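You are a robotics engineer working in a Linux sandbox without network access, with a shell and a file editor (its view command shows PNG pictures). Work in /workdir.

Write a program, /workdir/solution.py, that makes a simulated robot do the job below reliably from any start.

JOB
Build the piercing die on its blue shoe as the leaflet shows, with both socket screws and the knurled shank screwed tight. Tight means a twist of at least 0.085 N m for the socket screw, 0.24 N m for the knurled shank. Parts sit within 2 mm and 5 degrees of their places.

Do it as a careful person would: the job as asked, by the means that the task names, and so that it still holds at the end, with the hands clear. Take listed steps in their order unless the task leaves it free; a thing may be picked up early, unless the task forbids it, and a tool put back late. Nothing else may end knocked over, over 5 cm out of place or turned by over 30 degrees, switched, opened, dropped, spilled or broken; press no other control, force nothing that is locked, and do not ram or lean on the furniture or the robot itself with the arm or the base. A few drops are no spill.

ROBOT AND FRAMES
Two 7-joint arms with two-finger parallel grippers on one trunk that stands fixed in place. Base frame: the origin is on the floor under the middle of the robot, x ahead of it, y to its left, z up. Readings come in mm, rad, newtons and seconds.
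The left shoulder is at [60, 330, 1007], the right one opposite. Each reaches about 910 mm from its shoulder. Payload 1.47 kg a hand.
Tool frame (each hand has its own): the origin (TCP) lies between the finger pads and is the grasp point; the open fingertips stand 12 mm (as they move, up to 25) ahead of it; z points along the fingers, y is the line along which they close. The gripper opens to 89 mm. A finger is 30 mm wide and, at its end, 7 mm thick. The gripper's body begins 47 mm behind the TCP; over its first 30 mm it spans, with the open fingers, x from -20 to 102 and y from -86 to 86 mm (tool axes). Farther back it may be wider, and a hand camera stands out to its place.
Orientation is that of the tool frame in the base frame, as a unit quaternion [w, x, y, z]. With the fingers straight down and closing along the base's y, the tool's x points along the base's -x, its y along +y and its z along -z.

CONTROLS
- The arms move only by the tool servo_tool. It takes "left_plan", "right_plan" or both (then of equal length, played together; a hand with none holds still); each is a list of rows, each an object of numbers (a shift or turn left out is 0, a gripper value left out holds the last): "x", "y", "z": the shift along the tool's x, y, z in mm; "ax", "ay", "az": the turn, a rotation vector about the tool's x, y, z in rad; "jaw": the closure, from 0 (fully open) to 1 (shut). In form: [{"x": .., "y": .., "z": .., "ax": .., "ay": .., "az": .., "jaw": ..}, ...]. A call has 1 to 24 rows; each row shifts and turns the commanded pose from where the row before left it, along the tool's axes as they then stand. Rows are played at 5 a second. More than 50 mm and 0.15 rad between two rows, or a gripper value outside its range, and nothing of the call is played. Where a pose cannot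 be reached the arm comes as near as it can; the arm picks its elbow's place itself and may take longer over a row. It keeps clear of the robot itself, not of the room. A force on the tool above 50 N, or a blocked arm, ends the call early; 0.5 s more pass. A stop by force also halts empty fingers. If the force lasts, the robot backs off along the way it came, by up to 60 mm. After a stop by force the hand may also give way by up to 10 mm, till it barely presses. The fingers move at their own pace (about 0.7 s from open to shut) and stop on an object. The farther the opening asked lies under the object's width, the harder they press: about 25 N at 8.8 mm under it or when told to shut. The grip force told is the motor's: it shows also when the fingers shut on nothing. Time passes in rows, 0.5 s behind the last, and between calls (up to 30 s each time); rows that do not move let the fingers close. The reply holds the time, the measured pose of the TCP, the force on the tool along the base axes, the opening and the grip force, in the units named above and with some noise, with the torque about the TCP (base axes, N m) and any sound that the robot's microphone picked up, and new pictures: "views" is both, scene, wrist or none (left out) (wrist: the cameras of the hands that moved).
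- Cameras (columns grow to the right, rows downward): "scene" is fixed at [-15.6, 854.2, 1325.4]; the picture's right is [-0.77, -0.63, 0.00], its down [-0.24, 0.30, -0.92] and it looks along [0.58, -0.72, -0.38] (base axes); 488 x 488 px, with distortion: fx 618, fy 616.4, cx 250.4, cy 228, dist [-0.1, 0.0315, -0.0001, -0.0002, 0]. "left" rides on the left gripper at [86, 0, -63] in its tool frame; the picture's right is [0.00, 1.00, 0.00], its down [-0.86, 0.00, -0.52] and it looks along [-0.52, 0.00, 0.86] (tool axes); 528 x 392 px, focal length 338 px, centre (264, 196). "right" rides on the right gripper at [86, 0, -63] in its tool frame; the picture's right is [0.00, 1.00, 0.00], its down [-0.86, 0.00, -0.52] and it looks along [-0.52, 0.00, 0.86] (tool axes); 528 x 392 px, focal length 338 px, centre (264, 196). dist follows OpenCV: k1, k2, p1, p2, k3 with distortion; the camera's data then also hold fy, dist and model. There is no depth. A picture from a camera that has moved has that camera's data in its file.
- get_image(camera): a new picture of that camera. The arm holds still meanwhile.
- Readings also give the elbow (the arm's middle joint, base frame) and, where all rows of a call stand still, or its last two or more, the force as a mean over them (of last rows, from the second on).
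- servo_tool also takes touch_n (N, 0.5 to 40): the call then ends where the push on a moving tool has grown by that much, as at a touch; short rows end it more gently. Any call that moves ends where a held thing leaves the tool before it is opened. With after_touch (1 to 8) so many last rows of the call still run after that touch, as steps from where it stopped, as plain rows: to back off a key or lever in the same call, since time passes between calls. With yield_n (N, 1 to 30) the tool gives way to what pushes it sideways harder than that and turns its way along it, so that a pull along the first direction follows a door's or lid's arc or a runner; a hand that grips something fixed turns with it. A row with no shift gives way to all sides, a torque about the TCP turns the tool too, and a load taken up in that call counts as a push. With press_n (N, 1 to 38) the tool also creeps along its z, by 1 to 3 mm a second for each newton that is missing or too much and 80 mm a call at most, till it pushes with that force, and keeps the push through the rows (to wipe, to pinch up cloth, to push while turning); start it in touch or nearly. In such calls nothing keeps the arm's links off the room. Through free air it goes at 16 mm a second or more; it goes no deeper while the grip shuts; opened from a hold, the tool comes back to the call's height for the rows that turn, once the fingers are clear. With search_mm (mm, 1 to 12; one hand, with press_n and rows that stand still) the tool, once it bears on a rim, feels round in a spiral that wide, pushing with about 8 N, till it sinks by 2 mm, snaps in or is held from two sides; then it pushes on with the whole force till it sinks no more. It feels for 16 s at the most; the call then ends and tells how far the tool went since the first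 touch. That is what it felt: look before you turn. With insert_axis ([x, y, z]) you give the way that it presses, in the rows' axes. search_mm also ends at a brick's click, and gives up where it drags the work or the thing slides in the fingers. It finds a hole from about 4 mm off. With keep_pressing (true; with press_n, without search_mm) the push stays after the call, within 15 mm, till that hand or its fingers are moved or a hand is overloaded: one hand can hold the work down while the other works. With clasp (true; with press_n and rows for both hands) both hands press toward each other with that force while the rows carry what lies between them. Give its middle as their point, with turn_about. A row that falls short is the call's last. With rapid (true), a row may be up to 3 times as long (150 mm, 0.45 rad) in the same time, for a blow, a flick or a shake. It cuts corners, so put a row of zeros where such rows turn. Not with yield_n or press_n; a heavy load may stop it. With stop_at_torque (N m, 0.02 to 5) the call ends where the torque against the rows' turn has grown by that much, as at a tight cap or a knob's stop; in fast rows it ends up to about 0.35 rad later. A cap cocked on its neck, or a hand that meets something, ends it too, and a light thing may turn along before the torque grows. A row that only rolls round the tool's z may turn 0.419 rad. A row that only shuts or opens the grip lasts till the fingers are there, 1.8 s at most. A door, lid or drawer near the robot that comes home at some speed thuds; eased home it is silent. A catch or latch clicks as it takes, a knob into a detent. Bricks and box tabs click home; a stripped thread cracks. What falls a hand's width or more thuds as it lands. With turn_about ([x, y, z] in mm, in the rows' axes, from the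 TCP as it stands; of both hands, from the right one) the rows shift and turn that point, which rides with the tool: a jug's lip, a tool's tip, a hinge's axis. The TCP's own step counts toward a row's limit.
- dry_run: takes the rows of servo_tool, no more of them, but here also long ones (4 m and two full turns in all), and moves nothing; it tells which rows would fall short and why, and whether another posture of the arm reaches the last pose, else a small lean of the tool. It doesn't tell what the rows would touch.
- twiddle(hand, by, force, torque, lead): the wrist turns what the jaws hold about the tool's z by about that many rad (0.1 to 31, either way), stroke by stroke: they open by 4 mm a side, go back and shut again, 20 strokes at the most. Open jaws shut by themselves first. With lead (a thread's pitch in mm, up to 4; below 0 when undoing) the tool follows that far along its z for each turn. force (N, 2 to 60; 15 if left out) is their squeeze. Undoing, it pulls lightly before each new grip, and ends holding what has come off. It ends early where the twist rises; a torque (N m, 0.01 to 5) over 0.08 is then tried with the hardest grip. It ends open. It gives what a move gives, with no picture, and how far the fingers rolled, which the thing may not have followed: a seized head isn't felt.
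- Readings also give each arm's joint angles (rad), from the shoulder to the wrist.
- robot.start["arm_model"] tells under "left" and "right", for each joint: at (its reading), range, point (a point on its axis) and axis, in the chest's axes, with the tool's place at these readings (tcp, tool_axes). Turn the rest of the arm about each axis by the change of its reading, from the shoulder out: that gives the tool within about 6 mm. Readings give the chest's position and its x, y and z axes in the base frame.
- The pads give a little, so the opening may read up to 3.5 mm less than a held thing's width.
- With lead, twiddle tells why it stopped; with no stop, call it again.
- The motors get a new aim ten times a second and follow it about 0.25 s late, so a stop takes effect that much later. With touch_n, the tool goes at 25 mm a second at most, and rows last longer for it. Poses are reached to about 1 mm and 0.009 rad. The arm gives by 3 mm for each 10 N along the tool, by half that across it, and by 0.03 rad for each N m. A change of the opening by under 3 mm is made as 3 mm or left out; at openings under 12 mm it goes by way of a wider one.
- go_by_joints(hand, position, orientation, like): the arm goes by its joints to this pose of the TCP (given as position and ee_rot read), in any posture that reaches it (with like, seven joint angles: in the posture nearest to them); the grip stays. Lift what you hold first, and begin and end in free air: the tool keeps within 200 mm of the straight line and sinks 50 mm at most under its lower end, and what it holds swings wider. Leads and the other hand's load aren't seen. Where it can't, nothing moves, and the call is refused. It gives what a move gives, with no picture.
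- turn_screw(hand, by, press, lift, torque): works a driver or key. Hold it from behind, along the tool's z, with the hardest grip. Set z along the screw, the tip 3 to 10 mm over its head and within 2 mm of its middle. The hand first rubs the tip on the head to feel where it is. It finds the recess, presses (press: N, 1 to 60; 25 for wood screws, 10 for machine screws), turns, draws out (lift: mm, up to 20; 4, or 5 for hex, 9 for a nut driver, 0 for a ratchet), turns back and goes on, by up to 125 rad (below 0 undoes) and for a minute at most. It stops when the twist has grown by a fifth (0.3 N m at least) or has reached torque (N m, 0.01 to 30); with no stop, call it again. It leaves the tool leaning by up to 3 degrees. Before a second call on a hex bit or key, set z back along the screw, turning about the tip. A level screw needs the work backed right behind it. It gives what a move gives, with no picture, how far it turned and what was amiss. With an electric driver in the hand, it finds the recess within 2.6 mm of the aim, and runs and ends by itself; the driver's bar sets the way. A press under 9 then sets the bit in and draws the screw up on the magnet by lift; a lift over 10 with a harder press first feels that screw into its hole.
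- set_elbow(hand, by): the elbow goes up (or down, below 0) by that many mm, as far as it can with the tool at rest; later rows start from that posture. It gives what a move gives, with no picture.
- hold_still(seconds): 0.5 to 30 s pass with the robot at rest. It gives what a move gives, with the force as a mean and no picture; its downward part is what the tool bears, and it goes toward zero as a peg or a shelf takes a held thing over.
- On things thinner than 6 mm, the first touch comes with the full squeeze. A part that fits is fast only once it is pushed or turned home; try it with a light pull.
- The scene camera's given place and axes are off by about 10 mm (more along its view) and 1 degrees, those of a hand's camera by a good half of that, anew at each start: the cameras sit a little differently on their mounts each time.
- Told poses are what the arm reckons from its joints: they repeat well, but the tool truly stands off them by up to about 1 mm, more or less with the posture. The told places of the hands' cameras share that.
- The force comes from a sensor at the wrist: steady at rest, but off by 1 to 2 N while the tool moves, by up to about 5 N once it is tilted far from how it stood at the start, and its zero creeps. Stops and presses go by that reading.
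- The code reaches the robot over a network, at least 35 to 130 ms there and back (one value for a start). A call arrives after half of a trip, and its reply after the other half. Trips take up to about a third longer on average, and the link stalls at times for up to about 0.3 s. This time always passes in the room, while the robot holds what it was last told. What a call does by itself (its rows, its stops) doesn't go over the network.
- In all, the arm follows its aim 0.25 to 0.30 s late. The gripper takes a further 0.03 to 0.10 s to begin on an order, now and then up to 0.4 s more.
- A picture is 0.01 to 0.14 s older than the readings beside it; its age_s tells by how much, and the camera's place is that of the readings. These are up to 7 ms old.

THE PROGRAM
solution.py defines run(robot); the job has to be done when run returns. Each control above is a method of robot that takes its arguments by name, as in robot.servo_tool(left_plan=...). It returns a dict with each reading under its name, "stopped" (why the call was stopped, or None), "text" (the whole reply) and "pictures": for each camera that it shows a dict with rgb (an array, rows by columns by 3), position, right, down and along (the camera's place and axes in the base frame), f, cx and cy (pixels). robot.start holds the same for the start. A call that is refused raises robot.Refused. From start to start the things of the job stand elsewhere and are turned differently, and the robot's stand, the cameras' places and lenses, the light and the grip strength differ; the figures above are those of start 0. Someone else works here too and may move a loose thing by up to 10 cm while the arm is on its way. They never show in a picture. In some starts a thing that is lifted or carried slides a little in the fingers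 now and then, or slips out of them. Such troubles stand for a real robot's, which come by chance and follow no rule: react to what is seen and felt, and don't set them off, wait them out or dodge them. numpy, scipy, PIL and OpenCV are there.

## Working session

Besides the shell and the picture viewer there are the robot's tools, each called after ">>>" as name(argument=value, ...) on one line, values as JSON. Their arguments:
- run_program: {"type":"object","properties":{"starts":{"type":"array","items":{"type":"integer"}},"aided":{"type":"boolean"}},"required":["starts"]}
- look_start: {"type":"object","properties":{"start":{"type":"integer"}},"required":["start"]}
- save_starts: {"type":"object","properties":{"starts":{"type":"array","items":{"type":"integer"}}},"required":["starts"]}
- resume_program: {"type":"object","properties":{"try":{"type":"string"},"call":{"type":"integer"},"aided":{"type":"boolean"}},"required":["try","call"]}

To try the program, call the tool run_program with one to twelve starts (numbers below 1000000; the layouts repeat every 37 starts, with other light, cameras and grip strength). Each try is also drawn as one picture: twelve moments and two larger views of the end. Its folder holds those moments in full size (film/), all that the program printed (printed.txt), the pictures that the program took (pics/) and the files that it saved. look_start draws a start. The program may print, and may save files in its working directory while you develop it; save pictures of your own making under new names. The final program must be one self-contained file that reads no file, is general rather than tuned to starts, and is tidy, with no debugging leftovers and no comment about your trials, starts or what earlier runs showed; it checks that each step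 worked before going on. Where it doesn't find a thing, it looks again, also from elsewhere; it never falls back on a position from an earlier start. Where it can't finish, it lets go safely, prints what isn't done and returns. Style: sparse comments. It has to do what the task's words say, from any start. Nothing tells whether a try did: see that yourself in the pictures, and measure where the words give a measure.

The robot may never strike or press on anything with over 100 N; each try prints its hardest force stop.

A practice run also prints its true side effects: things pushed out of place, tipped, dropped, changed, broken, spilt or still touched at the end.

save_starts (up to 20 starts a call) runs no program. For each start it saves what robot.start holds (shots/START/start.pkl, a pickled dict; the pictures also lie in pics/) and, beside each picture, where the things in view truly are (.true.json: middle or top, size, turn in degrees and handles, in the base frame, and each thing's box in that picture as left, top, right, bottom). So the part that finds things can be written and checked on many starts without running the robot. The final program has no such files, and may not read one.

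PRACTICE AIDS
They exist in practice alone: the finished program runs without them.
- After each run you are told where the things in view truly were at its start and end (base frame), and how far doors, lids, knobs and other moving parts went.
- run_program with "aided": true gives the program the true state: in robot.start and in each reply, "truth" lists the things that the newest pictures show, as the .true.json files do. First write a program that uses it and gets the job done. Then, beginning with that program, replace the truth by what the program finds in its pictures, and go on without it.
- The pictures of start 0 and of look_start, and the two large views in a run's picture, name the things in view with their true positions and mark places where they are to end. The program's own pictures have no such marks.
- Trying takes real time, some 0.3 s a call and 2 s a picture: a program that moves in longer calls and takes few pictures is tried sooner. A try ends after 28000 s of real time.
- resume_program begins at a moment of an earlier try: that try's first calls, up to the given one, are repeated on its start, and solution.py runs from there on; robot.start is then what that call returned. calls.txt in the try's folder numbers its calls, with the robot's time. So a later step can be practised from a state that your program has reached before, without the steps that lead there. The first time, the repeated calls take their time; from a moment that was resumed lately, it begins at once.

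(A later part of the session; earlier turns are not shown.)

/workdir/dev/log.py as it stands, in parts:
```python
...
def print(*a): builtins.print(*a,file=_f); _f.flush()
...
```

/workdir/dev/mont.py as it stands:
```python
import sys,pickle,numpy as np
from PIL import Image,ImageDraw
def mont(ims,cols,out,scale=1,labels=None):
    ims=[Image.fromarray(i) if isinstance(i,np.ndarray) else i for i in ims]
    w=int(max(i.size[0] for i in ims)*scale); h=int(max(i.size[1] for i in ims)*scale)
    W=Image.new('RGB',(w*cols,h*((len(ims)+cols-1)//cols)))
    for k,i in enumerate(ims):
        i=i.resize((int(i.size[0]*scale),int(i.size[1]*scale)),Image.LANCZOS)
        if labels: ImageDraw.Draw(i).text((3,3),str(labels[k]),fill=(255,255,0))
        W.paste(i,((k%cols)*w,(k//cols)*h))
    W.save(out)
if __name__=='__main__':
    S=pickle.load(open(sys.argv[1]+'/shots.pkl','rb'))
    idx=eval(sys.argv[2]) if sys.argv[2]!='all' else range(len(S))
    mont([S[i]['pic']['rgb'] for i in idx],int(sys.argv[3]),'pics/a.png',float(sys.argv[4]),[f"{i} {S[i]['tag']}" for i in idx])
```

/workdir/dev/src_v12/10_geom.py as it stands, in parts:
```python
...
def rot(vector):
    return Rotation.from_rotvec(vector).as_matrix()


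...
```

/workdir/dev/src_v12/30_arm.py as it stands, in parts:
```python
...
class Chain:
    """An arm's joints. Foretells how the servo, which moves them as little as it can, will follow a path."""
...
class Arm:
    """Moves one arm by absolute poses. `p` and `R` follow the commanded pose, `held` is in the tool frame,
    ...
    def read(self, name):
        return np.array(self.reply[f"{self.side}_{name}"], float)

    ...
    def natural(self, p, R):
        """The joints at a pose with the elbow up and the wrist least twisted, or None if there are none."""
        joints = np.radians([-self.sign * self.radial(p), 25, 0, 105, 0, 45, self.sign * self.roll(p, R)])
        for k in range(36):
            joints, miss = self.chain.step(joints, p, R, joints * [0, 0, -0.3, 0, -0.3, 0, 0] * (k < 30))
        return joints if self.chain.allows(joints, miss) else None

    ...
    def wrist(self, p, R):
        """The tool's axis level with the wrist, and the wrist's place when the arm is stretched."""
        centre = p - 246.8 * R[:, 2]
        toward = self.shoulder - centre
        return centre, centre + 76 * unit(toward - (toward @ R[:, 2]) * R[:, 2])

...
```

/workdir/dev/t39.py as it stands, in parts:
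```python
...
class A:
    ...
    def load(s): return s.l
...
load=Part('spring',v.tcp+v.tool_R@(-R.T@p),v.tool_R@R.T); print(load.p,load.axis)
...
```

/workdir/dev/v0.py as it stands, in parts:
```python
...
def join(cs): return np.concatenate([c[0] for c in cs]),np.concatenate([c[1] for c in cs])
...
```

```bash
cd /workdir/dev; cat src/40_bench.py; cat clean.py; cat build.sh; cat ed.py
```

```text
# ---------------------------------------------------------------- the bench

# What stands in the two racks: kind, place on the rack, height of the underside over the bench.
RACKS = {
    "left": [("pillar", -40, 30, 6), ("pillar", 40, 30, 6), ("dowel", -45, -30, 6), ("dowel", 0, -30, 6),
             ("shank", 45, -30, 7.5)],
    "right": [("punch", -45, -30, 6), ("punch", 0, -30, 6), ("screw", 45, -30, 6), ("screw", 45, 30, 6),
              ("tube", -30, 30, 22), ("key", -30, 30, 6)],
}
REST_HEIGHT = 13.0
ON_BENCH = [("die block", 0, 1), ("stripper", 0, 1), ("punch plate", REST_HEIGHT, 1),
            ("backing plate", REST_HEIGHT, 1), ("spring", 0, 2), ("bush", 0, 2)]
REVERSIBLE = ("dowel", "pillar", "spring", "bush")
FLAT = [3, 3, 0, 0, 0, 0.05]
UPRIGHT = [3, 3, 0, 0, 0, 0]
NEUTRAL = [0.0, 0.3, 0.0, 1.9, 0.0, 0.8, 0.0]


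class Bench:
    """Knows where things are, and moves the arms among them."""

    def __init__(self, robot):
        self.robot = robot
        self.left, self.right = self.arms = Arm(robot, "left"), Arm(robot, "right")
        self.z = 740.0
        self.shoe = None
        self.racks = {}
        self.homes, self.astray = [], []
        self.loose, self.built = [], []
        self.aim = None
        self.vain, self.phantoms, self.slides = [], [], []
        self.mat = None
        self.headroom = 12.0
        self.steps_done = 0

    @staticmethod
    def persist(action, *arguments, attempts=5):
        for left in reversed(range(attempts)):
            try:
                return action(*arguments)
            except Trouble as trouble:
                log("TROUBLE", trouble)
                if not left:
                    raise
                print(f"Trying again: {trouble}.")

    def things(self, *except_for):
        everything = [self.shoe, *self.built, *self.racks.values(), *self.loose]
        return [part for part in everything if part and not any(part is e for e in except_for)]

    def cloud(self, *except_for):
        return np.vstack([part.cloud() for part in self.things(*except_for)])

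    def nearer_arm(self, p):
        return min(self.arms, key=lambda arm: (bool(arm.held), distance(p, arm.shoulder)))

    def way(self, arm, p, R, width=None):
        """Poses that lead up, across and down to the goal, just high enough to clear everything."""
        relief = Relief(self.things(), self.z + (52 if self.racks else 120), 19)
        poses, needs = arm.sweep(np.array(p, float), R), []
        for pose in poses:
            hull = np.vstack([arm.hull(*pose, opening) for opening in {arm.width, width or arm.width}])
            needs.append(pose[0][2] + (relief.height(hull) - hull[:, 2]).max() + self.headroom)
        needs = maximum_filter1d(needs, 3)
        heights = np.minimum(np.maximum.accumulate(needs), np.maximum.accumulate(needs[::-1])[::-1])
        across = [(arm.within_reach([q[0], q[1], max(q[2], height)], turn, 2), turn)
                  for (q, turn), height in zip(poses, heights)]
        top = across[-1][0] - p
        down = [(p + unit(top) * left, R) for left in (72, 48, 24, 0) if left < np.linalg.norm(top) - 0.01]
        return ([across[0], {}] * bool(arm.p[2] < heights[0] - 1) + [width] * (width is not None) + across[1:]
                + [{}] * bool(down) + down)

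    def aloft(self, arm, p, R, spare):
        """A point near p from which the arm can swing freely."""
        tallest = max([part.cloud()[:, 2].max() for part in self.things()] + [self.z + 120])
        hang = p[2] - arm.hull(p, R, arm.width)[:, 2].min()
        return arm.within_reach([p[0], p[1], max(p[2], tallest + 60 + hang)], R, spare)

    def untwist(self, arm, p, R):
        """Swings the arm, high over the bench, to a posture from which it gets to the pose at ease."""
        ways = [self.way(arm, self.aloft(arm, arm.p, arm.R, spare), arm.R) for spare in (20, 70, 120, 170)]
        arm.follow(*next((way for way in ways if arm.can_follow(way)), ways[-1]), step=33)
        via, posture = self.aloft(arm, p, R, 20), arm.natural(p, R)
        if posture is not None:
            posture = arm.chain.track(posture, [(p, R), (via, R)])
        log("untwist", arm.side, arm.read("joint angles"), "->", posture)
        if not arm.swing(via, R, NEUTRAL if posture is None else posture):
            arm.swing([520, 300 * arm.sign, 1020], pointing(0, 20), NEUTRAL)

    def move(self, arm, p, R, width=None, look=False):
        """Takes the hand to a pose over whatever is in between."""
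        p = np.array(p, float)
        for attempt in range(3):
            way = self.way(arm, p, R, width)
            if attempt or not arm.can_follow(way, arm.natural(p, R)):
                self.untwist(arm, p, R)
                way = self.way(arm, p, R, width)
            if arm.follow(*way, step=33 if arm.held else 46, look=look):
                return
            if arm.reply["stopped"]:
                self.headroom = min(self.headroom + 15, 42)
        raise Trouble(f"the {arm.side} arm cannot get there")

    def travel(self, arm, p, R, width=None, look=False):
        self.park(self.right if arm is self.left else self.left)
        self.move(arm, p, R, width, look)

    def park(self, arm):
        if not arm.parked:
            self.move(arm, [540, 410 * arm.sign, 980], pointing(0, 15))
            arm.parked = True

    def glance(self, arm, x, y, height=280, heading=0, tilt=28):
        R = pointing(heading, tilt)
        self.travel(arm, arm.within_reach([x, y, self.z + height], R, 6), R, None if arm.held else OPEN, look=True)
        return arm.view()

    def overview(self, wide=False):
        """Pictures of the whole working area from both hands."""
        places = [(600, 250, 280, 28), (760, 180, 230, 36), (590, 50, 260, 28)]
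        if wide:
            places = [(580, 400, 240, 28), (740, 400, 220, 36), (760, 200, 210, 36), (730, 30, 210, 36),
                      (560, 40, 220, 25), (560, 220, 220, 25)]
        return [self.glance(arm, x, y * arm.sign - 45, height, 0, tilt)
                for arm in self.arms for x, y, height, tilt in places]

    def look_round(self, point):
        """Three pictures of a place from different sides."""
        arm = self.nearer_arm(point)
        heading, views = arm.radial(point), []
        least = np.clip((distance(point[:2], arm.shoulder[:2]) - 400) / 8, 12, 33)
        for aside, tilt in ((70, least), (0, least + 12), (-70, least)):
            spot = point + spin(heading) @ [15 - 2.7 * tilt + 15 * bool(aside), aside, 0]
            views.append(self.glance(arm, *spot[:2], 160, heading, tilt))
        return views

    def find(self, kind, views, z, count=1, known=()):
        """Up to `count` upright parts of that kind, other than the known ones."""
        found = []
        for guess in scan(kind, views, z, 3 * count + 6):
            if guess.score < 0.25 or any(k.contains(guess.middle, 2) or k.contains(guess.top, 2) for k in known):
                continue
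            part = fit(guess, views, FLAT if guess.shape.slabs else UPRIGHT, others=known)
            if part.score > 0.45 and tint_suits(part, views, self.mat):
                found.append((guess.score + part.score, part))
        chosen = []
        for _, part in sorted(found, key=lambda pair: -pair[0]):
            if len(chosen) < count and not any(c.contains(part.middle, 5) for c in chosen):
                chosen.append(part)
        return chosen

    def calibrate(self, arm, guess):
        views = []
        x, y = guess.p[:2]
        for dx, dy, height, heading, tilt in ((-30, 30, 175, -25, 30), (-30, 40, 165, -65, 30),
                                              (-50, 10, 160, 10, 18), (-25, 15, 165, -10, 40)):
            views.append(self.glance(arm, x + dx, y + dy * arm.sign, height, heading * arm.sign, tilt))
        start = max((scan("shoe", views[:1], self.z + dz, 1)[0] for dz in (-12, 0, 12)),
                    key=lambda part: part.score - (np.linalg.norm(part.p[:2] - guess.p[:2]) > 30))
        shoe = calibrate(start, views, arm.mount)
        log("calibrate", arm.side, shoe.p, round(shoe.score, 2), arm.mount)
        if shoe.score < 0.6:
            raise Trouble(f"the {arm.side} camera could not be calibrated on the shoe")
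        return shoe

    def take_stock(self, views):
        """Adds what the views show and is not yet known. Returns whether everything is known."""
        for rack in self.find("rack", views, self.z, 2 - len(self.racks), self.things()):
            side = "left" if rack.p[1] > self.shoe.p[1] else "right"
            self.racks[side] = rack
            self.loose += [Part(kind, rack.at(u, v, z), rack.R) for kind, u, v, z in RACKS[side]]
        complete = len(self.racks) == 2
        for kind, z, count in ON_BENCH:
            count -= sum(part.kind == kind for part in self.loose)
            found = self.find(kind, views, self.z + z, count, self.things()) if count else []
            self.loose += found
            complete &= len(found) == count
            if z and found:
                self.homes.append(Part("rest", found[0].p - UP * z, found[0].R @ spin(90)))
                self.loose.append(self.homes[-1].moved())
        return complete

    def survey(self):
        for arm in self.arms:
            arm.parked = arm.swing([540, 330 * arm.sign, 1020], pointing(0, 20), NEUTRAL)
        views = self.overview()
        self.mat = bench_colour(views)
        guesses = [part for view in (views[2], views[5]) for dz in (-15, 0, 15)
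                   for part in scan("shoe", [view], self.z + dz, 2) if tint_suits(part, [view], self.mat)]
        if not guesses:
            raise Trouble("the shoe was not found")
        guess = max(guesses, key=lambda part: part.score)
        a, b = self.calibrate(self.right, guess), self.calibrate(self.left, guess)
        self.shoe = Part("shoe", (a.p + b.p) / 2, spin(a.yaw + wrap(b.yaw - a.yaw, 180) / 2))
        self.z = self.shoe.p[2]
        if not self.take_stock(views):
            self.take_stock(self.overview(wide=True))

    def riders(self, base):
        """What moves with the shoe or a rack."""
        if base is self.shoe:
            return list({*self.built, self.aim} - {None})
        return [part for part in self.loose if part.lean < 10 and base.contains(part.p, 2)]

    def shift(self, base, seen):
        origin, turn = base.p, spin(wrap(seen.yaw - base.yaw, 180))
        for part in [*self.riders(base), base]:
            part.p, part.R = origin + level(seen.p - origin) + turn @ (part.p - origin), turn @ part.R

    def track(self, base, views):
        """Follows the shoe or a rack to where the views show it, if it has been moved."""
        others = self.things(base, *self.riders(base))
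        stayed = fit(base, views, FLAT, others=others)
        found = [fit(guess, views, FLAT, others=others) for guess in scan(base.kind, views, self.z, 3)
                 if guess.score > 0.2 and distance(guess.p, base.p) < 130 and abs(wrap(guess.yaw - base.yaw, 180)) < 50]
        seen = max([stayed, *found], key=lambda part: part.score + 0.08 * (part is stayed))
        log("track", base.kind, seen.p - base.p, round(wrap(seen.yaw - base.yaw, 180), 1), round(seen.score, 2), round(stayed.score, 2))
        if seen.score > 0.45 and tint_suits(seen, views, self.mat):
            self.shift(base, seen)

    def sockets(self, kind):
        """The empty holes into which a part of that kind can drop."""
        places = [Part(kind, rack.at(u, v, z), rack.R) for side, rack in self.racks.items()
                  for other, u, v, z in RACKS[side] if other == kind]
        places += [self.aim.moved()] if self.aim and self.aim.kind == kind else []
        return [place for place in places if all(distance(place.p, part.p) > 5 for part in self.loose)]

    def is_phantom(self, part):
        """Whether the fingers have already shut on nothing at that pose."""
        return any(distance(part.middle, other.middle) < 5 and abs(part.axis @ other.axis) > 0.9
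                   for other in self.phantoms)

    def spot(self, kind, views, near, reach):
        """The part of that kind, in any pose, that best suits the views within reach of a point."""
        known, flat = self.things(), bool(SHAPES[kind].slabs)
        for socket in self.sockets(kind):
            if is_seated(socket, views, self.mat, known, 0.07) and not self.is_phantom(socket):
                return socket
        if flat:
            heights = [0] if kind == "rest" else [0, 9, 22, 37] + [52, 72, 104] * (distance(near, self.shoe.p) < 220)
            guesses = [guess for z in heights for guess in scan(kind, views, self.z + z, 3 if z else 5)]
        else:
            low, high = (np.clip(near[:2] + aside, [FRONT, -660], [BACK, 600]) for aside in (-reach, reach))
            guesses = hunt(kind, views, known, Relief(known, self.z), low, high)
            for guess in guesses[:4] * (kind not in REVERSIBLE):
                guesses.append(guess.moved(guess.at(0, 0, sum(guess.shape.body[1:])), guess.R * [1, -1, -1]))
                guesses[-1].score = guess.score
        found = [pair for guess in guesses if distance(guess.middle[:2], near[:2]) <= 1.5 * reach
                 for pair in self.refine(guess, views)]
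        if found and max(part.score for _, part in found) < (0.62 if flat else 0.5):
            # It may lean on something.
            turns = [(0.35, 0, 0), (0.65, 0, 0), (0, 0.25, 0)] if flat else [(0, 0.25, 0), (0, 0.5, 0)]
            for (rank, part), turn, sign in product(sorted(found, key=lambda pair: -pair[0])[:4], turns, (-1, 1)):
                R = part.settled(self.z).R @ rot(np.multiply(sign, turn))
                guess = part.moved(part.middle - R[:, 2] * part.shape.height / 2, R)
                guess.p[2] += max(0, self.z - guess.cloud()[:, 2].min())
                guess.score = rank - part.score
                found += self.refine(guess, views)
        found = [(rank, part) for rank, part in found
                 if part.score > 0.37 and tint_suits(part, views, self.mat) and not self.is_phantom(part)]
        for rank, part in sorted(found, key=lambda pair: -pair[0])[:4]: log("  guess", kind, part.middle, part.axis, round(rank, 2), round(part.score, 2))
        for view in views: log("spot", kind, view, *[part for _, part in sorted(found, key=lambda pair: -pair[0])[:1]], *known)
        return max(found, key=lambda pair: pair[0], default=(0, None))[1]

    def refine(self, guess, views):
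        """Poses near a guess, each with its rank: how well it suits the views, and whether a part can rest so."""
        known, flat, part = self.things(), bool(guess.shape.slabs), guess
        for reaches in ((6, 4, 3), (2.5, 1.5, 1.5))[part.shape.radius < 15:]:
            part = fit(part, views, [3, 3, 3, 0.1, 0.1, 0.1 * flat], reaches, known, part.R)
        cloud = part.cloud()
        if any(other.contains(part.middle, -2) or other.contains(cloud, -1.5).mean() > 0.15
               or distance(other.middle, part.middle) < (40 if flat and other.kind == part.kind else 4)
               for other in known):
            return []
        if part.kind in REVERSIBLE and part.axis[2] < 0:
            part.p, part.R = part.top, part.R * [1, -1, -1]
        settled = part.settled(self.z)
        borne = cloud[:, 2].min() > self.z - 4 and any(other.contains(cloud, 5).any() for other in known)
        poses = [(guess.score + part.score - (0.06 if borne else 0.14), part)]
        if distance(settled.middle, part.middle) < 15:
            settled = fit(settled, views, FLAT if flat or part.lying else UPRIGHT, others=known)
            poses.append((guess.score + settled.score, settled))
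        return poses

    def search(self, kind, near):
        """Finds a part that is not where it was: first near that place, then all over the bench."""
        views = self.look_round(near)
        for base in (self.shoe, *self.racks.values()):
            if distance(base.p[:2], near[:2]) < 130:
                self.track(base, views)
        part = self.spot(kind, views, near, 130)
        if part is None:
            part = self.spot(kind, self.overview(wide=True), self.shoe.p, 700)
        if part and distance(part.middle[:2], near[:2]) > 60:
            part = self.spot(kind, self.look_round(part.middle), part.middle, 50)
        if part is None:
            raise Trouble(f"the {kind} was not found")
        log("found", kind, part.middle, part.axis, round(part.yaw, 1), truth(kind))
        self.loose.insert(0, part)
        return part

    def forget(self, part):
        self.loose = [other for other in self.loose if other is not part]

    def find_anew(self, part, near=None):
        self.forget(part)
        return self.search(part.kind, part.middle if near is None else near)

    def locate(self, kind):
        """A loose part of that kind."""
        for arm in self.arms:
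            if arm.dropped:
                part, arm.dropped = arm.dropped, None
                self.search(part.kind, part.middle)
        return next((part for part in self.loose if part.kind == kind), None) or self.search(kind, self.shoe.top)
"""Writes the final program: the sources without development lines."""
import glob,re,sys
s=''.join(open(f).read() for f in sorted(glob.glob('/workdir/dev/src/*.py')))
def sub(a,b):
    global s
    assert s.count(a)==1,(a,s.count(a)); s=s.replace(a,b)
sub('''        if not dev_load(self):
            self.persist(self.survey, attempts=2)
            if dev(self): return
            # The backing plate's way out is barred once the die stands tall.
            self.persist(self.bring_within_reach, "backing plate", attempts=2)
            self.tidy_rests()
''','''        self.persist(self.survey, attempts=2)
        # The backing plate's way out is barred once the die stands tall.
        self.persist(self.bring_within_reach, "backing plate", attempts=2)
        self.tidy_rests()
''')
sub('''            if sum(p.kind == kind for p in self.built) == len(seats): continue
            for local in seats[sum(p.kind == kind for p in self.built):]:
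                dev_save(self)
''','''            for local in seats:
''')
sub(', cost, round(take, 1), round(put, 1))',')')
sub('except self.robot.Refused as refusal:','except self.robot.Refused:')
sub('''                except Trouble as trouble:
                    log("TROUBLE", trouble)
''','''                except Trouble as trouble:
                    print(f"Left for later: {trouble}.")
''')
s=''.join(l for l in s.splitlines(True) if not re.match(r'\s*(for .*: )?log\(',l))
assert not re.search(r'\b(log\(|truth|dev_|dev\()',s.replace('np.log(',''))
open(sys.argv[1],'w').write(s)
#!/bin/bash
cd /workdir/dev; cat src/*.py $@ hooks.py > ../solution.py; python3 -m py_compile ../solution.py; rm -rf ../__pycache__
def sub(f,a,b,n=1):
    p='/workdir/dev/src/'+f; s=open(p).read()
    assert s.count(a)==n,(f,a,s.count(a))
    open(p,'w').write(s.replace(a,b))
```

```bash
cd /workdir; ls runs | tail -20; sed -n 90,122p runs/*_start220/calls.txt | cut -c1-260 | tail -70
```

```text
031_start92
031_start93
031_start94
031_start95
031_start96
031_start97
031_start98
031_start99
032_start220
032_start221
032_start222
032_start223
032_start224
032_start94
033_start220
033_start225
033_start226
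033_start227
033_start228
033_start94
90 253.1 s servo_tool
91 254.3 s servo_tool
92 258.6 s servo_tool
93 260.2 s servo_tool
94 261.2 s servo_tool
95 262.1 s servo_tool
96 263.1 s servo_tool
97 264.4 s servo_tool
98 281.6 s servo_tool
99 282.5 s servo_tool
100 284.4 s servo_tool
101 285.9 s servo_tool
102 286.9 s servo_tool
103 287.8 s servo_tool
104 289.4 s servo_tool
105 291.2 s servo_tool
106 292.4 s servo_tool
107 293.6 s servo_tool
108 296.7 s servo_tool
109 298.7 s servo_tool
110 300.6 s servo_tool
111 302.0 s servo_tool
112 303.1 s servo_tool
113 305.9 s servo_tool
114 307.4 s servo_tool
115 311.8 s servo_tool
116 313.2 s servo_tool
117 314.5 s servo_tool
118 316.1 s servo_tool
119 319.0 s servo_tool
120 321.0 s servo_tool
121 322.9 s servo_tool
122 324.3 s servo_tool
```

```bash
cd /workdir; grep -n -i "blocked\|leant\|TROUBLE\|^plan\|above\|down\|search" runs/033_start220/log.txt | cut -c1-330 | sed -n 1,60p
```

```text
35:  46   150 above [ 0.09 -0.42 18.89] entry 16.0 early 0.0 merit 12.3 
36:  47   152 down [ 0.39 -0.25  0.59] [-2.5  0.8  4.1] 
44:  57   172 above [-0.03 -0.31 18.41] entry 16.0 early 0.0 merit 12.5 
45:  58   173 down [ 0.64 -0.55  0.11] [-0.7  0.8  3.6] 
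52:  67   190 TROUBLE the spring slipped out of the fingers 
105: 104   278   * servo_tool the left wrist leant on something, up to 17 N | stopped in row 3 (left hand): the arm was blocked; the commanded pose is now the measured one 
107: 105   280   * servo_tool the left wrist leant on something, up to 18 N 
110: 107   283   * servo_tool the left wrist leant on something, up to 10 N 
111: 107   283 above [ 0.2   0.2  87.28] entry 84.0 early 41.6 merit 4.5 
112: 108   284   * servo_tool the left wrist leant on something, up to 50 N | hardest press of base, trunk or arm so far: 43 N | stopped in row 2 (left hand): the arm was blocked (hand on something outside); the commanded pose is now the measured one 
113: 108   284 down [ 1.61 -0.39 89.28] [ 0.2 -0.1  0.3] 
114: 109   285   * servo_tool the left wrist leant on something, up to 51 N | hardest press of base, trunk or arm so far: 47 N | stopped in row 2 (left hand): the arm was blocked (hand on something outside); the commanded pose is now the measured one 
115: 109   285 search [ 2.98 -0.44 91.31] [ 0.2 -0.1  0.2] 
116: 110   286   * servo_tool the left wrist leant on something, up to 14 N | hardest press of base, trunk or arm so far: 47 N 
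117: 111   288   * servo_tool the left wrist leant on something, up to 7 N | hardest press of base, trunk or arm so far: 47 N 
124: 115   292 above [-0.31  0.61 86.46] entry 84.0 early 41.6 merit 4.5 
125: 116   293   * servo_tool the left wrist leant on something, up to 36 N | hardest press of base, trunk or arm so far: 47 N | stopped in row 3 (left hand): the arm was blocked (hand on something outside); the commanded pose is now the measured one 
126: 116   293 down [ 1.25  0.4  87.44] [ 0.2 -0.2  0.1] 
127: 117   294   * servo_tool the left wrist leant on something, up to 46 N | hardest press of base, trunk or arm so far: 47 N | stopped in row 2 (left hand): the arm was blocked (hand on something outside); the commanded pose is now the measured one 
128: 117   294 search [ 3.14  0.12 89.91] [ 0.2 -0.1  0.3] 
129: 118   295   * servo_tool the left wrist leant on something, up to 16 N | hardest press of base, trunk or arm so far: 47 N 
130: 118   295 TROUBLE the spring does not go in 
169: 140   345 above [-0.12 -0.63 87.76] entry 84.0 early 0.0 merit 9.8 
171: 141   349 down [ 1.13  0.34 -0.88] [ 5.  -1.   2.1] 
192: 154   369 above [-0.08  0.75 86.72] entry 84.0 early 0.0 merit 4.2 
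194: 155   374 down [ 0.23  0.47 -2.13] [ 2.8 -1.6  0.9] 
244: 181   438 above [ 0.19  0.17 36.45] entry 34.0 early 0.0 merit 12.0 
246: 182   441 down [ 0.17 -0.22  1.36] [ 1.2 -0.6  2.1] 
298: 202   489 TROUBLE the backing plate slipped out of the fingers 
337: 221   542 above [ 0.19 -0.09 28.41] entry 24.0 early 0.0 merit 11.9 
339: 222   544 down [0.73 0.09 0.8 ] [ 0.2 -0.6 -0.1] 
```

```bash
cd /workdir; grep -l -i "leant" runs/*/log.txt | head -30; echo; grep -h -i -o "[^.]*leant[^.]*\." runs/*/log.txt | cut -c1-200 | sort | uniq -c | sort -rn | head -20; echo; grep -h "^plan\| plan " runs/*/log.txt | awk '{print}' | head -3
```

```text
runs/033_start220/log.txt


  18    53 plan dowel 9.5 left 25 -8.04 -27.62 
  32    91 plan dowel 8.8 left 32 -26.86 -32.75 
  43   113 plan die block 10.4 right 25 93.34 89.98 
```

```bash
cd /workdir; sed -n 84,135p runs/033_start220/log.txt | cut -c1-330; echo; grep -h " plan " runs/0[2-3]*/log.txt | awk '$(NF-4)>=70 {print}' | cut -c1-120 | head -40
```

```text
  84   225 plan spring none 
  84   225 plan spring none 
  84   225 plan spring none 
  84   225 slide spring right [ 2.72 19.81  0.  ] 17.16 22 28 
  88   242 slid [ 5.41 21.84  0.36] [ 1.5 -2.   8.6] -0.4 16.1 
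  93   253 untwist left [ 0.7   0.21 -0.47  2.12  0.44  0.31 -0.46] -> [ 0.36  0.03 -0.    2.49  0.   -0.13 -0.  ] 
  96   257 track rack [0.21 0.27 0.  ] 0.2 0.8 0.8 
  96   257   socket spring [ 0.61 -0.1   4.59] 0.09 [-0.05 -0.07  0.18] 
  96   257   guess spring [668.43 102.92 752.61] [0.91 0.42 0.  ] 1.05 0.57 
  96   257   guess spring [669.76 104.26 752.21] [0.91 0.41 0.02] 0.89 0.55 
  96   257   guess spring [678.07 111.94 764.74] [-0.38  0.12  0.92] 0.69 0.52 
  96   257   guess spring [664.49 106.27 771.  ] [-0.3   0.08  0.95] 0.66 0.44 
  96   257 spot spring #28
  96   257 spot spring #29
  96   257 spot spring #30
  96   257 found spring [668.43 102.92 752.61] [0.91 0.42 0.  ] 0.0 T[[669,104,753,-67,90],[600,-154,765,-59,0]] 
  96   257 plan spring left 90 25 0.0 4.2 4.9 
  97   264 seen spring [-0.04 -0.08  0.  ] 0.0 score 0.62 #31
 100   270 shut 26.2 28.1 [ 0.2 -0.5  1.7] [0.41 0.15 0.46] 
 103   277 inhand [-5.05  0.   -5.5 ] 10.58 0.65 #32
 103   277 die [ 0.68 -1.06  0.15] 0.03 score 0.82 #33
 104   278   * servo_tool the left wrist leant on something, up to 17 N | stopped in row 3 (left hand): the arm was blocked; the commanded pose is now the measured one 
 104   278 early touch [-0.84  2.03 93.31] 84.0 
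 105   280   * servo_tool the left wrist leant on something, up to 18 N 
 106   282 inhand [1.64 0.   0.46] -2.18 0.44 #34
 106   282 die [-0.   -0.47  0.01] 0.08 score 0.8 #35
 107   283   * servo_tool the left wrist leant on something, up to 10 N 
 107   283 above [ 0.2   0.2  87.28] entry 84.0 early 41.6 merit 4.5 
 108   284   * servo_tool the left wrist leant on something, up to 50 N | hardest press of base, trunk or arm so far: 43 N | stopped in row 2 (left hand): the arm was blocked (hand on something outside); the commanded pose is now the measured one 
 108   284 down [ 1.61 -0.39 89.28] [ 0.2 -0.1  0.3] 
 109   285   * servo_tool the left wrist leant on something, up to 51 N | hardest press of base, trunk or arm so far: 47 N | stopped in row 2 (left hand): the arm was blocked (hand on something outside); the commanded pose is now the measured one 
 109   285 search [ 2.98 -0.44 91.31] [ 0.2 -0.1  0.2] 
 110   286   * servo_tool the left wrist leant on something, up to 14 N | hardest press of base, trunk or arm so far: 47 N 
 111   288   * servo_tool the left wrist leant on something, up to 7 N | hardest press of base, trunk or arm so far: 47 N 
 111   288 inhand [2.68 0.   1.05] -3.6 0.38 #36
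 111   288 die [ 0.33 -0.22  0.01] -0.05 score 0.82 #37
 112   289   * servo_tool hardest press of base, trunk or arm so far: 47 N 
 113   290   * servo_tool hardest press of base, trunk or arm so far: 47 N 
 114   291   * servo_tool hardest press of base, trunk or arm so far: 47 N 
 115   292   * servo_tool hardest press of base, trunk or arm so far: 47 N 
 115   292 above [-0.31  0.61 86.46] entry 84.0 early 41.6 merit 4.5 
 116   293   * servo_tool the left wrist leant on something, up to 36 N | hardest press of base, trunk or arm so far: 47 N | stopped in row 3 (left hand): the arm was blocked (hand on something outside); the commanded pose is now the measured one 
 116   293 down [ 1.25  0.4  87.44] [ 0.2 -0.2  0.1] 
 117   294   * servo_tool the left wrist leant on something, up to 46 N | hardest press of base, trunk or arm so far: 47 N | stopped in row 2 (left hand): the arm was blocked (hand on something outside); the commanded pose is now the measured one 
 117   294 search [ 3.14  0.12 89.91] [ 0.2 -0.1  0.3] 
 118   295   * servo_tool the left wrist leant on something, up to 16 N | hardest press of base, trunk or arm so far: 47 N 
 118   295 TROUBLE the spring does not go in 
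 119   298   * servo_tool hardest press of base, trunk or arm so far: 47 N 
 119   298 untwist left [ 0.79  0.93 -0.58  1.85 -0.04 -1.3   0.48] -> [ 0.52  0.48  0.1   1.43  0.1   1.2  -1.39] 
 120   302   * go_by_joints hardest press of base, trunk or arm so far: 47 N 
 121   304   * servo_tool hardest press of base, trunk or arm so far: 47 N 
 122   306   * servo_tool hardest press of base, trunk or arm so far: 47 N | stopped in row 6 (left hand): the force on the tool changed by as much as was asked; the commanded pose now lies on the row's line, as far along as the tool got 

  58   170 plan die block none 
  58   170 plan die block none 
 244   669 plan pillar right 75 -29 1 10.5 10.8 
  79   224 plan bush none 
  79   224 plan bush none 
  79   224 plan bush none 
  79   224 plan bush none 
  79   224 plan bush none 
  79   224 plan bush none 
  79   224 plan bush none 
  79   224 plan bush none 
  79   224 plan bush none 
  79   224 plan bush none 
  71   210 plan bush none 
  71   210 plan bush none 
  71   210 plan bush none 
  71   210 plan bush none 
  71   210 plan bush none 
  71   210 plan bush none 
  71   210 plan bush none 
  71   210 plan bush none 
  71   210 plan bush none 
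  71   210 plan bush none 
 363   901 plan punch none 
 363   901 plan punch none 
 337   828 plan punch none 
 337   828 plan punch none 
 346   855 plan punch none 
 346   855 plan punch none 
 459  1115 plan punch none 
 459  1115 plan punch none 
 471  1154 plan punch none 
 471  1154 plan punch none 
 481  1180 plan punch none 
 481  1180 plan punch none 
 489  1208 plan punch none 
 489  1208 plan punch none 
 499  1236 plan punch none 
 499  1236 plan punch none 
 509  1264 plan punch none 
```

```bash
cd /workdir; cat dev/hooks.py; ls runs/033_start220 runs/033_start220/film; cat dev/exp7.py
```

```text
# ---- development hooks
import pickle as _pickle, time as _time, traceback as _tb
np.set_printoptions(precision=2, suppress=True, linewidth=200)
_L = open("log.txt", "w")
_REC = []
_STATE = {"t": 0, "n": 0, "truth": {}}
def log(*a):
    txt = [x for x in a if not isinstance(x, (View, Part))]
    views = [x for x in a if isinstance(x, View)]
    tag = ""
    if views:
        v = views[0]
        _REC.append(dict(tag=" ".join(str(x) for x in txt[:2])[:24], rgb=v.rgb, focal=v.focal, centre=v.centre, tool_R=v.tool_R, tcp=v.tcp, width=v.width, mount=v.mount.copy(), truth=_STATE["truth"], mat=_STATE.get("mat"),
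                         parts=[(x.kind, x.p.copy(), x.R.copy()) for x in a if isinstance(x, Part)]))
        tag = "#%d" % (len(_REC) - 1)
    print("%4d %5.0f" % (_STATE["n"], _STATE["t"]), *[round(float(x), 2) if isinstance(x, float) else x for x in txt], tag, file=_L, flush=True)
_TAB = np.array([[829.0, -161.0], [879.0, -156.0], [836.0, -220.0], [858.0, -197.0], [884.0, -129.0], [817.0, -126.0], [822.0, -173.0], [861.0, -209.0], [817.0, -202.0], [844.0, -174.0], [813.0, -225.0], [820.0, -224.0], [816.0, -213.0], [800.0, -166.0], [846.0, -163.0], [870.0, -193.0], [828.0, -206.0], [853.0, -161.0], [855.0, -199.0], [840.0, -170.0], [862.0, -207.0], [821.0, -174.0], [850.0, -210.0], [865.0, -179.0], [859.0, -181.0], [872.0, -133.0], [829.0, -147.0], [853.0, -169.0], [833.0, -189.0], [867.0, -183.0], [851.0, -204.0], [824.0, -220.0], [859.0, -191.0], [837.0, -154.0], [850.0, -179.0], [849.0, -211.0], [831.0, -174.0]])
_NAMES = {"dowel": "dowel", "die block": "die block", "bush": "bush", "stripper": "stripper", "screw": "screw", "pillar": "pillar", "spring": "spring", "punch plate": "punch plate", "punch": "piercing", "backing plate": "backing", "shank": "shank", "rest": "rest"}
def truth(kind):
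    t = _STATE["truth"]
    t = t.get("things", []) if isinstance(t, dict) else t
    return "T" + str([[round(c) for c in x["centre"]] + [round(x.get("yaw", 0)), round(x.get("tilt", 0))] for x in t if _NAMES[kind] in x["name"]]).replace(" ", "")
def dev_mode(name): return _STATE.get("layout") in MODES.get(name, ())
def dev(job):
    b = [p for p in job.loose if p.kind == "backing plate"]
    _STATE["layout"] = int(np.linalg.norm(_TAB - b[0].p[:2], axis=1).argmin()) if b else -1
    _STATE["mat"] = job.mat
    log("layout", _STATE["layout"], __import__("os").getcwd())
    if dev_mode("drop"):
        job.persist(job.bring_within_reach, "backing plate", attempts=2); job.tidy_rests()
        drop_test(job); return True
    if "experiment" in globals() and not dev_mode("full"):
        experiment(job); return True
    return False
def dev_torque(arm, arc, half, width, torque, kind):
    if not dev_mode("torque"): return
    for k in (1.3, 1.7, 2.2, 3.0):
        arm.go(width + 7, {}, *arc(wrap(heading_of(arm.R) - arm.radial(arm.p)), half, 20)[1:], rapid=True)
        arm.follow(0, *arc(half, half - 60, 4)[1:], free=False, settle=0, stop_at_torque=torque * k)
        log("TORQUE", round(torque * k, 2), arm.stopped_by("torque grew"), round(half - wrap(heading_of(arm.R) - arm.radial(arm.p))), arm.read("torque"), truth(kind))
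        if not arm.stopped_by("torque grew"): break
def _state(o): return {k: v for k, v in o.__dict__.items() if k not in ("robot", "arms", "left", "right", "take", "seat", "hover", "feel_in")}
def _plain(x):
    if isinstance(x, Part): return ("Part", x.kind, x.p, x.R)
    if isinstance(x, Chain): return ("Chain", x.__dict__)
    if isinstance(x, list): return [_plain(v) for v in x]
    if isinstance(x, dict): return {k: _plain(v) for k, v in x.items() if k != "pictures"}
    return x
def _rich(x):
    if isinstance(x, tuple) and x and isinstance(x[0], str) and x[0] == "Part": return Part(*x[1:])
    if isinstance(x, tuple) and x and isinstance(x[0], str) and x[0] == "Chain":
        c = Chain.__new__(Chain); c.__dict__.update(x[1]); return c
    if isinstance(x, list): return [_rich(v) for v in x]
    if isinstance(x, dict): return {k: _rich(v) for k, v in x.items()}
    return x
_SAVES = {}
def dev_save(job):
    _SAVES[_STATE["n"]] = _pickle.dumps(_plain([_state(job), _state(job.left), _state(job.right), _STATE.get("layout")]))
    _pickle.dump(_SAVES, open("saves.pkl", "wb"))
    log("SAVE", _STATE["n"], len(job.built), truth("screw"))
def _time_of(run, call):
    import re
    for l in open("/workdir/runs/%s/calls.txt" % run):
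        m = re.match(r"\s*(\d+)\D+?([\d.]+)", l)
        if m and int(m[1]) == call: return float(m[2])
def dev_load(job):
    if not RESUME: return False
    run, call, save, fn = min(RESUME, key=lambda r: abs(_time_of(r[0], r[1]) - job.robot.start["t"]))
    j, l, r, _STATE["layout"] = _rich(_pickle.loads(_pickle.load(open("/workdir/runs/%s/saves.pkl" % run, "rb"))[save]))
    job.__dict__.update(j); job.left.__dict__.update(l); job.right.__dict__.update(r); _STATE["n"] = call; _STATE["mat"] = job.mat
    log("resume", run, call, job.robot.start["t"])
    if call != save:
        for arm in job.arms:
            arm.reply = job.robot.start; arm.resync()
    if fn:
        fn(job); raise SystemExit
    return True
def drop_test(job):
    """releases parts in motion during the carry"""
    rnd = np.random.default_rng(_STATE["layout"] + SEED)
    take, hover = job.take, job.hover
    counts = dict(DROPS)
    def hovering(arm, place, doubt):
        if counts.get(arm.held.kind, 0) > 0 and not _STATE.get("justdropped"):
            counts[arm.held.kind] -= 1; _STATE["justdropped"] = True
            _STATE["inject"] = (arm.side, int(rnd.integers(2, 9)), float(max(0, 1 - (arm.width + 5) / OPEN)))
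        try: return hover(arm, place, doubt)
        finally: _STATE["inject"] = None
    job.hover = hovering
    for kind, seats in STEPS:
        if kind in SKIP: continue
        for local in seats:
            _STATE["justdropped"] = False
            dev_save(job)
            try:
                job.persist(job.install, Part(kind, job.shoe.at(*local), job.shoe.R), attempts=4)
            except Trouble as t:
                log("SKIP", kind, t)
                for arm in job.arms: arm.dropped = None
        if kind in LONG_PLATES: job.tidy_rests()
class _Spy:
    def __init__(s, r):
        s._r = r; s.start = r.start; s.Refused = r.Refused
        if RESUME: s.start = {**_pickle.load(open("/workdir/shots/0/start.pkl", "rb")), **r.start}
    def __getattr__(s, k):
        f = getattr(s._r, k)
        def g(**kw):
            inj = _STATE.get("inject")
            if inj and k == "servo_tool" and inj[0] + "_plan" in kw:
                rows = kw[inj[0] + "_plan"]; n = min(inj[1], len(rows) - 1)
                rows = [dict(x) for x in rows[:n + 2]]; rows[n]["jaw"] = inj[2]
                r = f(**{inj[0] + "_plan": rows}); _STATE["inject"] = None
                log("DROP row", n, r[inj[0] + "_position"], r["stopped"])
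                r["stopped"] = "left the tool"
            else:
                r = f(**kw)
            _STATE["n"] += 1
            if "t" in r: _STATE["t"] = r["t"]
            if r.get("truth") is not None: _STATE["truth"] = r["truth"]
            ex = [l for l in r.get("text", "").split("\n") if l and not l.startswith(("stops so far", "t:", "left_", "right_", "chest", "truth")) and "joints allow" not in l and "picture" not in l[:30]]
            if ex and k != "get_image" and "changed by as much" not in ex[0] and "torque grew" not in ex[0]: log("  *", k, " | ".join(ex)[:420])
            return r
        return g
_run = run
def run(robot):
    t0 = _time.time()
    try:
        _run(_Spy(robot))
    except SystemExit:
        pass
    except Exception:
        log(_tb.format_exc()); print(_tb.format_exc()[-600:])
    log("end real", _time.time() - t0, "cpu", _time.process_time())
    _pickle.dump(_REC, open("rec.pkl", "wb"))
runs/033_start220:
calls.txt
film
film.png
log.txt
pics
printed.txt
rec.pkl
solution.py

runs/033_start220/film:
00_0s.png
01_28s.png
02_53s.png
03_94s.png
04_124s.png
05_159s.png
06_193s.png
07_245s.png
08_309s.png
09_391s.png
10_483s.png
11_595s.png
MODES = {}
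SEED = 3
RESUME = None
def experiment(job):
    """lets the rests come along with their plates, and loses one on the way back"""
    rnd = np.random.default_rng(_STATE["layout"] + SEED)
    pull, set_down = job.pull, job.set_down
    job.pull = lambda arm, poses, on_rest, zero: pull(arm, poses, False, zero)
    def losing(arm, place):
        if arm.held.kind == "rest" and rnd.random() < 0.4:
            _STATE["inject"] = (arm.side, int(rnd.integers(1, 5)), float(max(0, 1 - (arm.width + 5) / OPEN)))
        try: return set_down(arm, place)
        finally: _STATE["inject"] = None
    job.set_down = losing
    job.persist(job.bring_within_reach, "backing plate", attempts=2); job.tidy_rests()
    for kind, seats in STEPS:
        if kind not in ("pillar", "spring", "punch plate", "backing plate"): continue
        for local in seats:
            job.persist(job.install, Part(kind, job.shoe.at(*local), job.shoe.R))
        if kind in LONG_PLATES: job.tidy_rests()
    log("ASTRAY", len(job.astray))
```

```bash
cd /workdir/dev; cp -r src src_v13; cat core.py | head -20; cat > t40.py <<'E'
import pickle,glob,numpy as np
src=''.join(open(f).read() for f in sorted(glob.glob('/workdir/dev/src/*.py')))
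def log(*a):pass
exec(src)
st=pickle.load(open('/workdir/shots/0/start.pkl','rb'))
c=Chain(st,'left')
def pts(joints):
    turn, shift, points, axes = np.eye(3), np.zeros(3), [], []
    for point, axis, own in zip(c.points, c.axes, rot(c.axes * (joints - c.zero)[:, None])):
        points.append(turn @ point + shift); axes.append(turn@axis)
        turn = turn @ own
        shift = points[-1] - turn @ point
    return np.array(points),np.array(axes),turn@c.tcp+shift,turn@c.R
np.set_printoptions(precision=1,suppress=True)
P,A,p,R=pts(np.array([0.79,0.93,-0.58,1.85,-0.04,-1.3,0.48]))
print(P,A,p,R)
class Rb: start=st
a=Arm(Rb,'left')
print(a.wrist(p,R)); print(a.natural(p,R)); print(pts(a.natural(p,R))[0]); print(c.limits)
E
python3 t40.py
```

```text
import glob,pickle,sys,os
_d=os.path.dirname(os.path.abspath(__file__))
for _f in sorted(glob.glob(_d+'/src/*.py')): exec(compile(open(_f).read(),_f,'exec'))
from mont import mont
np.set_printoptions(precision=2,suppress=True,linewidth=170)
def draw(view,parts,scale=3,box=None,gamma=0.7,others=()):
    im=cv2.resize((255*(view.rgb/255)**gamma).astype('u1'),None,fx=scale,fy=scale,interpolation=cv2.INTER_CUBIC)
    for part in parts:
        e=visible_edges(part,view,[o for o in others if o is not part])
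        for q in view.project(e[:,:3]@part.R.T+part.p):
            cv2.circle(im,tuple(np.round(((q+0.5)*scale-0.5)*4).astype(int)),4,(255,0,0),-1,cv2.LINE_AA,2)
    if box is not None:
        c=np.clip(view.project(box[0]),[box[1],box[2]],[528-box[1],392-box[2]]).astype(int)
        im=im[(c[1]-box[2])*scale:(c[1]+box[2])*scale,(c[0]-box[1])*scale:(c[0]+box[1])*scale]
    return im
def log(*a): pass
def recs(run):
    out=[]
    for r in pickle.load(open(f'/workdir/runs/{run}/rec.pkl','rb')):
        v=View.__new__(View); v.__dict__.update({k:r[k] for k in('rgb','focal','centre','tool_R','tcp','width','mount')})
[[  60.1  329.9 1007. ]
 [  60.1  329.9 1007. ]
 [ 225.4  163.  1182.2]
 [ 264.4  164.7 1147. ]
 [ 513.   186.7  900. ]
 [ 513.   186.7  900. ]
 [ 569.9  112.8  980.6]] [[ 0.   0.  -1. ]
 [ 0.7  0.7  0. ]
 [-0.6  0.6 -0.6]
 [ 0.4  0.8  0.4]
 [-0.6 -0.2  0.8]
 [ 0.4  0.8  0.5]
 [-0.9  0.5 -0.1]] [ 697.8   37.8 1001.9] [[-0.1 -0.5  0.9]
 [ 0.1 -0.9 -0.5]
 [ 1.   0.   0.1]]
(array([487. , 161.4, 966.9]), array([ 457.7,  129.1, 1029.1]))
[ 0.4  0.8 -0.   1.9 -0.2 -1.3  0.1]
[[  60.1  329.9 1007. ]
 [  60.1  329.9 1007. ]
 [ 260.5  249.1 1204.9]
 [ 293.8  236.9 1166.2]
 [ 499.7  161.7  891.9]
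 [ 499.7  161.7  891.9]
 [ 569.9  112.8  980.6]]
[[-3.1  3.1]
 [-2.   2.1]
 [-3.1  3.1]
 [-0.1  3.2]
 [-3.1  3.1]
 [-1.7  3.1]
 [-3.1  3.1]]
```

```bash
cd /workdir; grep -h " plan " runs/0[1-3]*/log.txt | grep -v none | awk '{for(i=1;i<=NF;i++) if($i=="left"||$i=="right"){print $(i+1)}}' | sort -n | uniq -c | tail -20; grep  " plan " runs/0[2-3]*/log.txt | grep -v none | awk '{for(i=1;i<=NF;i++) if(($i=="left"||$i=="right") && $(i+1)>=70){print}}' | cut -c1-140
```

```text
    264 12
     76 14
     32 18
     46 20
    377 25
     27 26
     82 28
     61 30
    180 32
     28 35
     61 36
    185 40
     59 45
     21 55
     85 62
     33 75
     13 90
     12 105
     17 125
     25 144
runs/023_start53/log.txt: 244   669 plan pillar right 75 -29 1 10.5 10.8 
runs/029_start200/log.txt: 295   648 plan punch right 144 -34 3 2.1 10.3 
runs/029_start200/log.txt: 352   791 plan punch right 144 37 1 9.9 10.3 
runs/029_start200/log.txt: 444   982 plan punch right 75 -12 1 11.0 11.0 
runs/029_start201/log.txt: 127   328 plan screw right 125 39 3 10.6 10.3 
runs/029_start201/log.txt: 314   752 plan punch right 144 -1 1 10.9 10.3 
runs/029_start201/log.txt: 341   819 plan punch right 144 3 3 11.0 10.2 
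runs/029_start201/log.txt: 556  1284 plan punch right 144 -10 3 10.9 10.2 
runs/029_start201/log.txt: 605  1394 plan punch right 125 5 1 1.5 10.3 
runs/029_start202/log.txt:  93   260 plan dowel left 90 57 9 3.8 10.2 
runs/029_start202/log.txt: 101   280 plan dowel left 90 -122 9 4.1 11.0 
runs/029_start202/log.txt: 373   860 plan punch right 144 44 3 7.5 10.3 
runs/029_start203/log.txt: 459  1194 plan punch right 105 -81 6 2.1 10.1 
runs/029_start203/log.txt: 575  1429 plan punch right 144 78 1 8.4 10.2 
runs/029_start203/log.txt: 625  1538 plan punch right 144 -30 3 10.7 10.2 
runs/029_start204/log.txt: 373   892 plan punch right 90 93 1 1.3 9.7 
runs/029_start204/log.txt: 468  1125 plan punch right 125 -96 1 10.2 10.3 
runs/029_start205/log.txt:  78   224 plan dowel left 90 68 1 8.1 10.3 
runs/029_start205/log.txt: 484  1292 plan punch right 75 -120 6 9.8 11.0 
runs/029_start205/log.txt: 514  1366 plan punch right 90 -140 1 8.8 10.9 
runs/029_start205/log.txt: 828  2052 plan punch right 144 -44 3 4.6 10.1 
runs/029_start205/log.txt: 835  2071 plan punch right 75 -44 3 2.4 10.2 
runs/029_start206/log.txt: 153   402 plan screw right 75 -111 1 10.2 11.0 
runs/029_start206/log.txt: 327   864 plan screw right 105 33 1 4.0 9.7 
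runs/029_start206/log.txt: 354   927 plan screw right 105 0 3 9.6 9.8 
runs/029_start206/log.txt: 502  1244 plan punch right 125 58 3 6.7 10.2 
runs/029_start206/log.txt: 525  1303 plan punch right 125 53 3 2.4 10.3 
runs/029_start206/log.txt: 575  1440 plan punch right 105 -85 3 3.1 10.2 
runs/029_start206/log.txt: 602  1506 plan punch right 144 26 1 10.9 10.2 
runs/029_start207/log.txt: 189   466 plan screw right 125 41 3 10.6 10.1 
runs/029_start207/log.txt: 433   976 plan punch right 144 -40 1 10.7 10.2 
runs/029_start208/log.txt: 317   740 plan punch right 144 24 1 10.9 10.3 
runs/029_start209/log.txt: 140   347 plan screw right 144 57 6 1.2 10.0 
runs/029_start209/log.txt: 191   473 plan screw right 125 -80 3 9.6 10.3 
runs/029_start210/log.txt: 216   533 plan screw right 144 -67 3 5.3 10.1 
runs/029_start210/log.txt: 364   852 plan punch right 144 -4 1 10.8 10.3 
runs/029_start210/log.txt: 414   975 plan punch right 144 21 3 10.9 10.2 
runs/029_start210/log.txt: 472  1095 plan punch right 144 -38 1 9.4 10.2 
runs/029_start211/log.txt: 406   921 plan punch right 144 -25 3 7.5 10.2 
runs/029_start211/log.txt: 436   996 plan punch right 144 78 1 10.4 10.3 
runs/030_start212/log.txt:  56   178 plan dowel left 90 -139 9.0 1.1 10.2 
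runs/030_start212/log.txt:  82   241 plan dowel left 75 126 1.0 0.3 11.0 
runs/030_start212/log.txt: 271   750 plan dowel left 90 -51 1.0 1.9 11.0 
runs/030_start212/log.txt: 275   763 plan dowel left 90 -52 9.0 6.0 11.0 
runs/030_start212/log.txt: 386  1028 plan screw right 75 17 3.0 3.6 10.3 
runs/030_start212/log.txt: 390  1042 plan screw right 75 7 3.0 2.1 10.3 
runs/030_start212/log.txt: 446  1194 plan screw right 75 -14 3.0 1.1 11.0 
runs/030_start212/log.txt: 472  1252 plan screw right 144 -4 6.0 10.9 10.2 
runs/030_start212/log.txt: 693  1787 plan punch right 90 -47 1.0 3.2 10.9 
runs/030_start212/log.txt: 755  1933 plan punch right 144 86 5.62 9.1 10.3 
runs/030_start213/log.txt:  74   220 plan dowel left 90 37 1.0 1.6 11.0 
runs/030_start213/log.txt: 198   521 plan screw right 75 -19 3.0 10.8 10.2 
runs/030_start213/log.txt: 212   558 plan screw right 144 -18 3.0 10.8 10.1 
runs/030_start214/log.txt: 233   589 plan screw right 125 -6 5.62 5.2 10.2 
runs/030_start214/log.txt: 279   707 plan screw right 75 -71 5.62 6.0 10.3 
runs/030_start214/log.txt: 289   732 plan screw right 75 105 6.0 4.0 11.0 
runs/030_start214/log.txt: 336   850 plan screw right 75 24 6.0 5.0 11.0 
runs/030_start215/log.txt: 123   314 plan screw right 125 -76 3.0 10.3 10.3 
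runs/030_start215/log.txt: 150   385 plan screw right 125 -72 3.0 3.6 9.8 
runs/030_start215/log.txt: 304   769 plan screw right 75 17 6.0 3.7 11.0 
runs/030_start215/log.txt: 430  1055 plan punch right 105 -26 1.88 4.2 10.2 
runs/030_start215/log.txt: 443  1085 plan punch right 75 -77 1.0 10.3 11.0 
runs/030_start215/log.txt: 455  1114 plan punch right 75 7 1.0 11.0 11.0 
runs/030_start215/log.txt: 469  1141 plan punch right 75 4 1.0 11.0 11.0 
runs/030_start215/log.txt: 481  1166 plan punch right 75 7 1.0 11.0 11.0 
runs/030_start215/log.txt: 495  1193 plan punch right 75 7 1.0 11.0 11.0 
runs/030_start215/log.txt: 507  1218 plan punch right 75 6 1.0 11.0 11.0 
runs/030_start215/log.txt: 521  1246 plan punch right 75 5 1.0 11.0 11.0 
runs/030_start215/log.txt: 535  1273 plan punch right 75 8 1.0 11.0 11.0 
runs/030_start215/log.txt: 547  1298 plan punch right 75 6 1.0 11.0 11.0 
runs/030_start215/log.txt: 561  1326 plan punch right 75 8 1.0 11.0 11.0 
runs/030_start215/log.txt: 573  1351 plan punch right 75 5 1.0 11.0 11.0 
runs/030_start215/log.txt: 587  1377 plan punch right 75 4 1.0 11.0 11.0 
runs/030_start215/log.txt: 599  1403 plan punch right 75 5 1.0 11.0 11.0 
runs/030_start216/log.txt:  43   132 plan dowel left 75 7 5.62 1.7 10.9 
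runs/030_start216/log.txt:  70   202 plan dowel left 75 9 3.75 2.5 10.9 
runs/030_start216/log.txt:  91   254 plan dowel left 75 -1 1.88 1.3 10.9 
runs/030_start216/log.txt: 296   721 plan screw right 105 119 3.0 10.1 11.0 
runs/030_start216/log.txt: 322   783 plan screw right 105 24 3.0 2.7 9.8 
runs/030_start216/log.txt: 484  1158 plan punch right 105 -6 3.0 2.4 10.1 
runs/030_start216/log.txt: 568  1395 plan punch right 144 42 5.62 10.8 10.6 
runs/030_start216/log.txt: 593  1454 plan punch right 105 58 3.0 8.2 10.2 
runs/030_start217/log.txt:  74   207 plan dowel left 90 24 1.0 5.9 9.8 
runs/030_start217/log.txt: 159   390 plan screw right 75 35 5.62 4.2 11.0 
runs/030_start217/log.txt: 173   425 plan screw right 105 22 5.62 6.6 10.2 
runs/030_start217/log.txt: 177   438 plan screw right 144 66 6.0 2.5 10.0 
runs/030_start217/log.txt: 185   460 plan screw right 125 22 5.62 6.4 10.2 
runs/030_start217/log.txt: 195   482 plan screw right 75 50 6.0 3.6 11.0 
runs/030_start217/log.txt: 410  1015 plan punch right 125 69 1.0 9.3 10.1 
runs/030_start217/log.txt: 452  1136 plan punch right 125 15 1.0 7.7 10.3 
runs/030_start217/log.txt: 498  1260 plan punch left 105 -31 1.0 8.7 10.3 
runs/030_start217/log.txt: 530  1342 plan punch left 125 -20 3.0 3.2 10.3 
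runs/030_start218/log.txt: 264   688 plan screw right 125 -20 3.0 1.2 9.5 
runs/030_start218/log.txt: 464  1163 plan punch right 125 16 1.88 10.9 10.2 
runs/030_start218/log.txt: 500  1246 plan punch right 90 -114 5.62 0.8 10.3 
runs/030_start218/log.txt: 549  1378 plan punch right 75 -107 1.88 3.7 11.0 
runs/030_start218/log.txt: 582  1466 plan punch right 105 -31 1.0 1.3 9.7 
runs/030_start219/log.txt: 115   305 plan screw right 125 -16 3.0 10.8 10.3 
runs/030_start219/log.txt: 273   672 plan punch right 144 17 1.0 2.3 10.3 
runs/033_start220/log.txt:  96   257 plan spring left 90 25 0.0 4.2 4.9 
```

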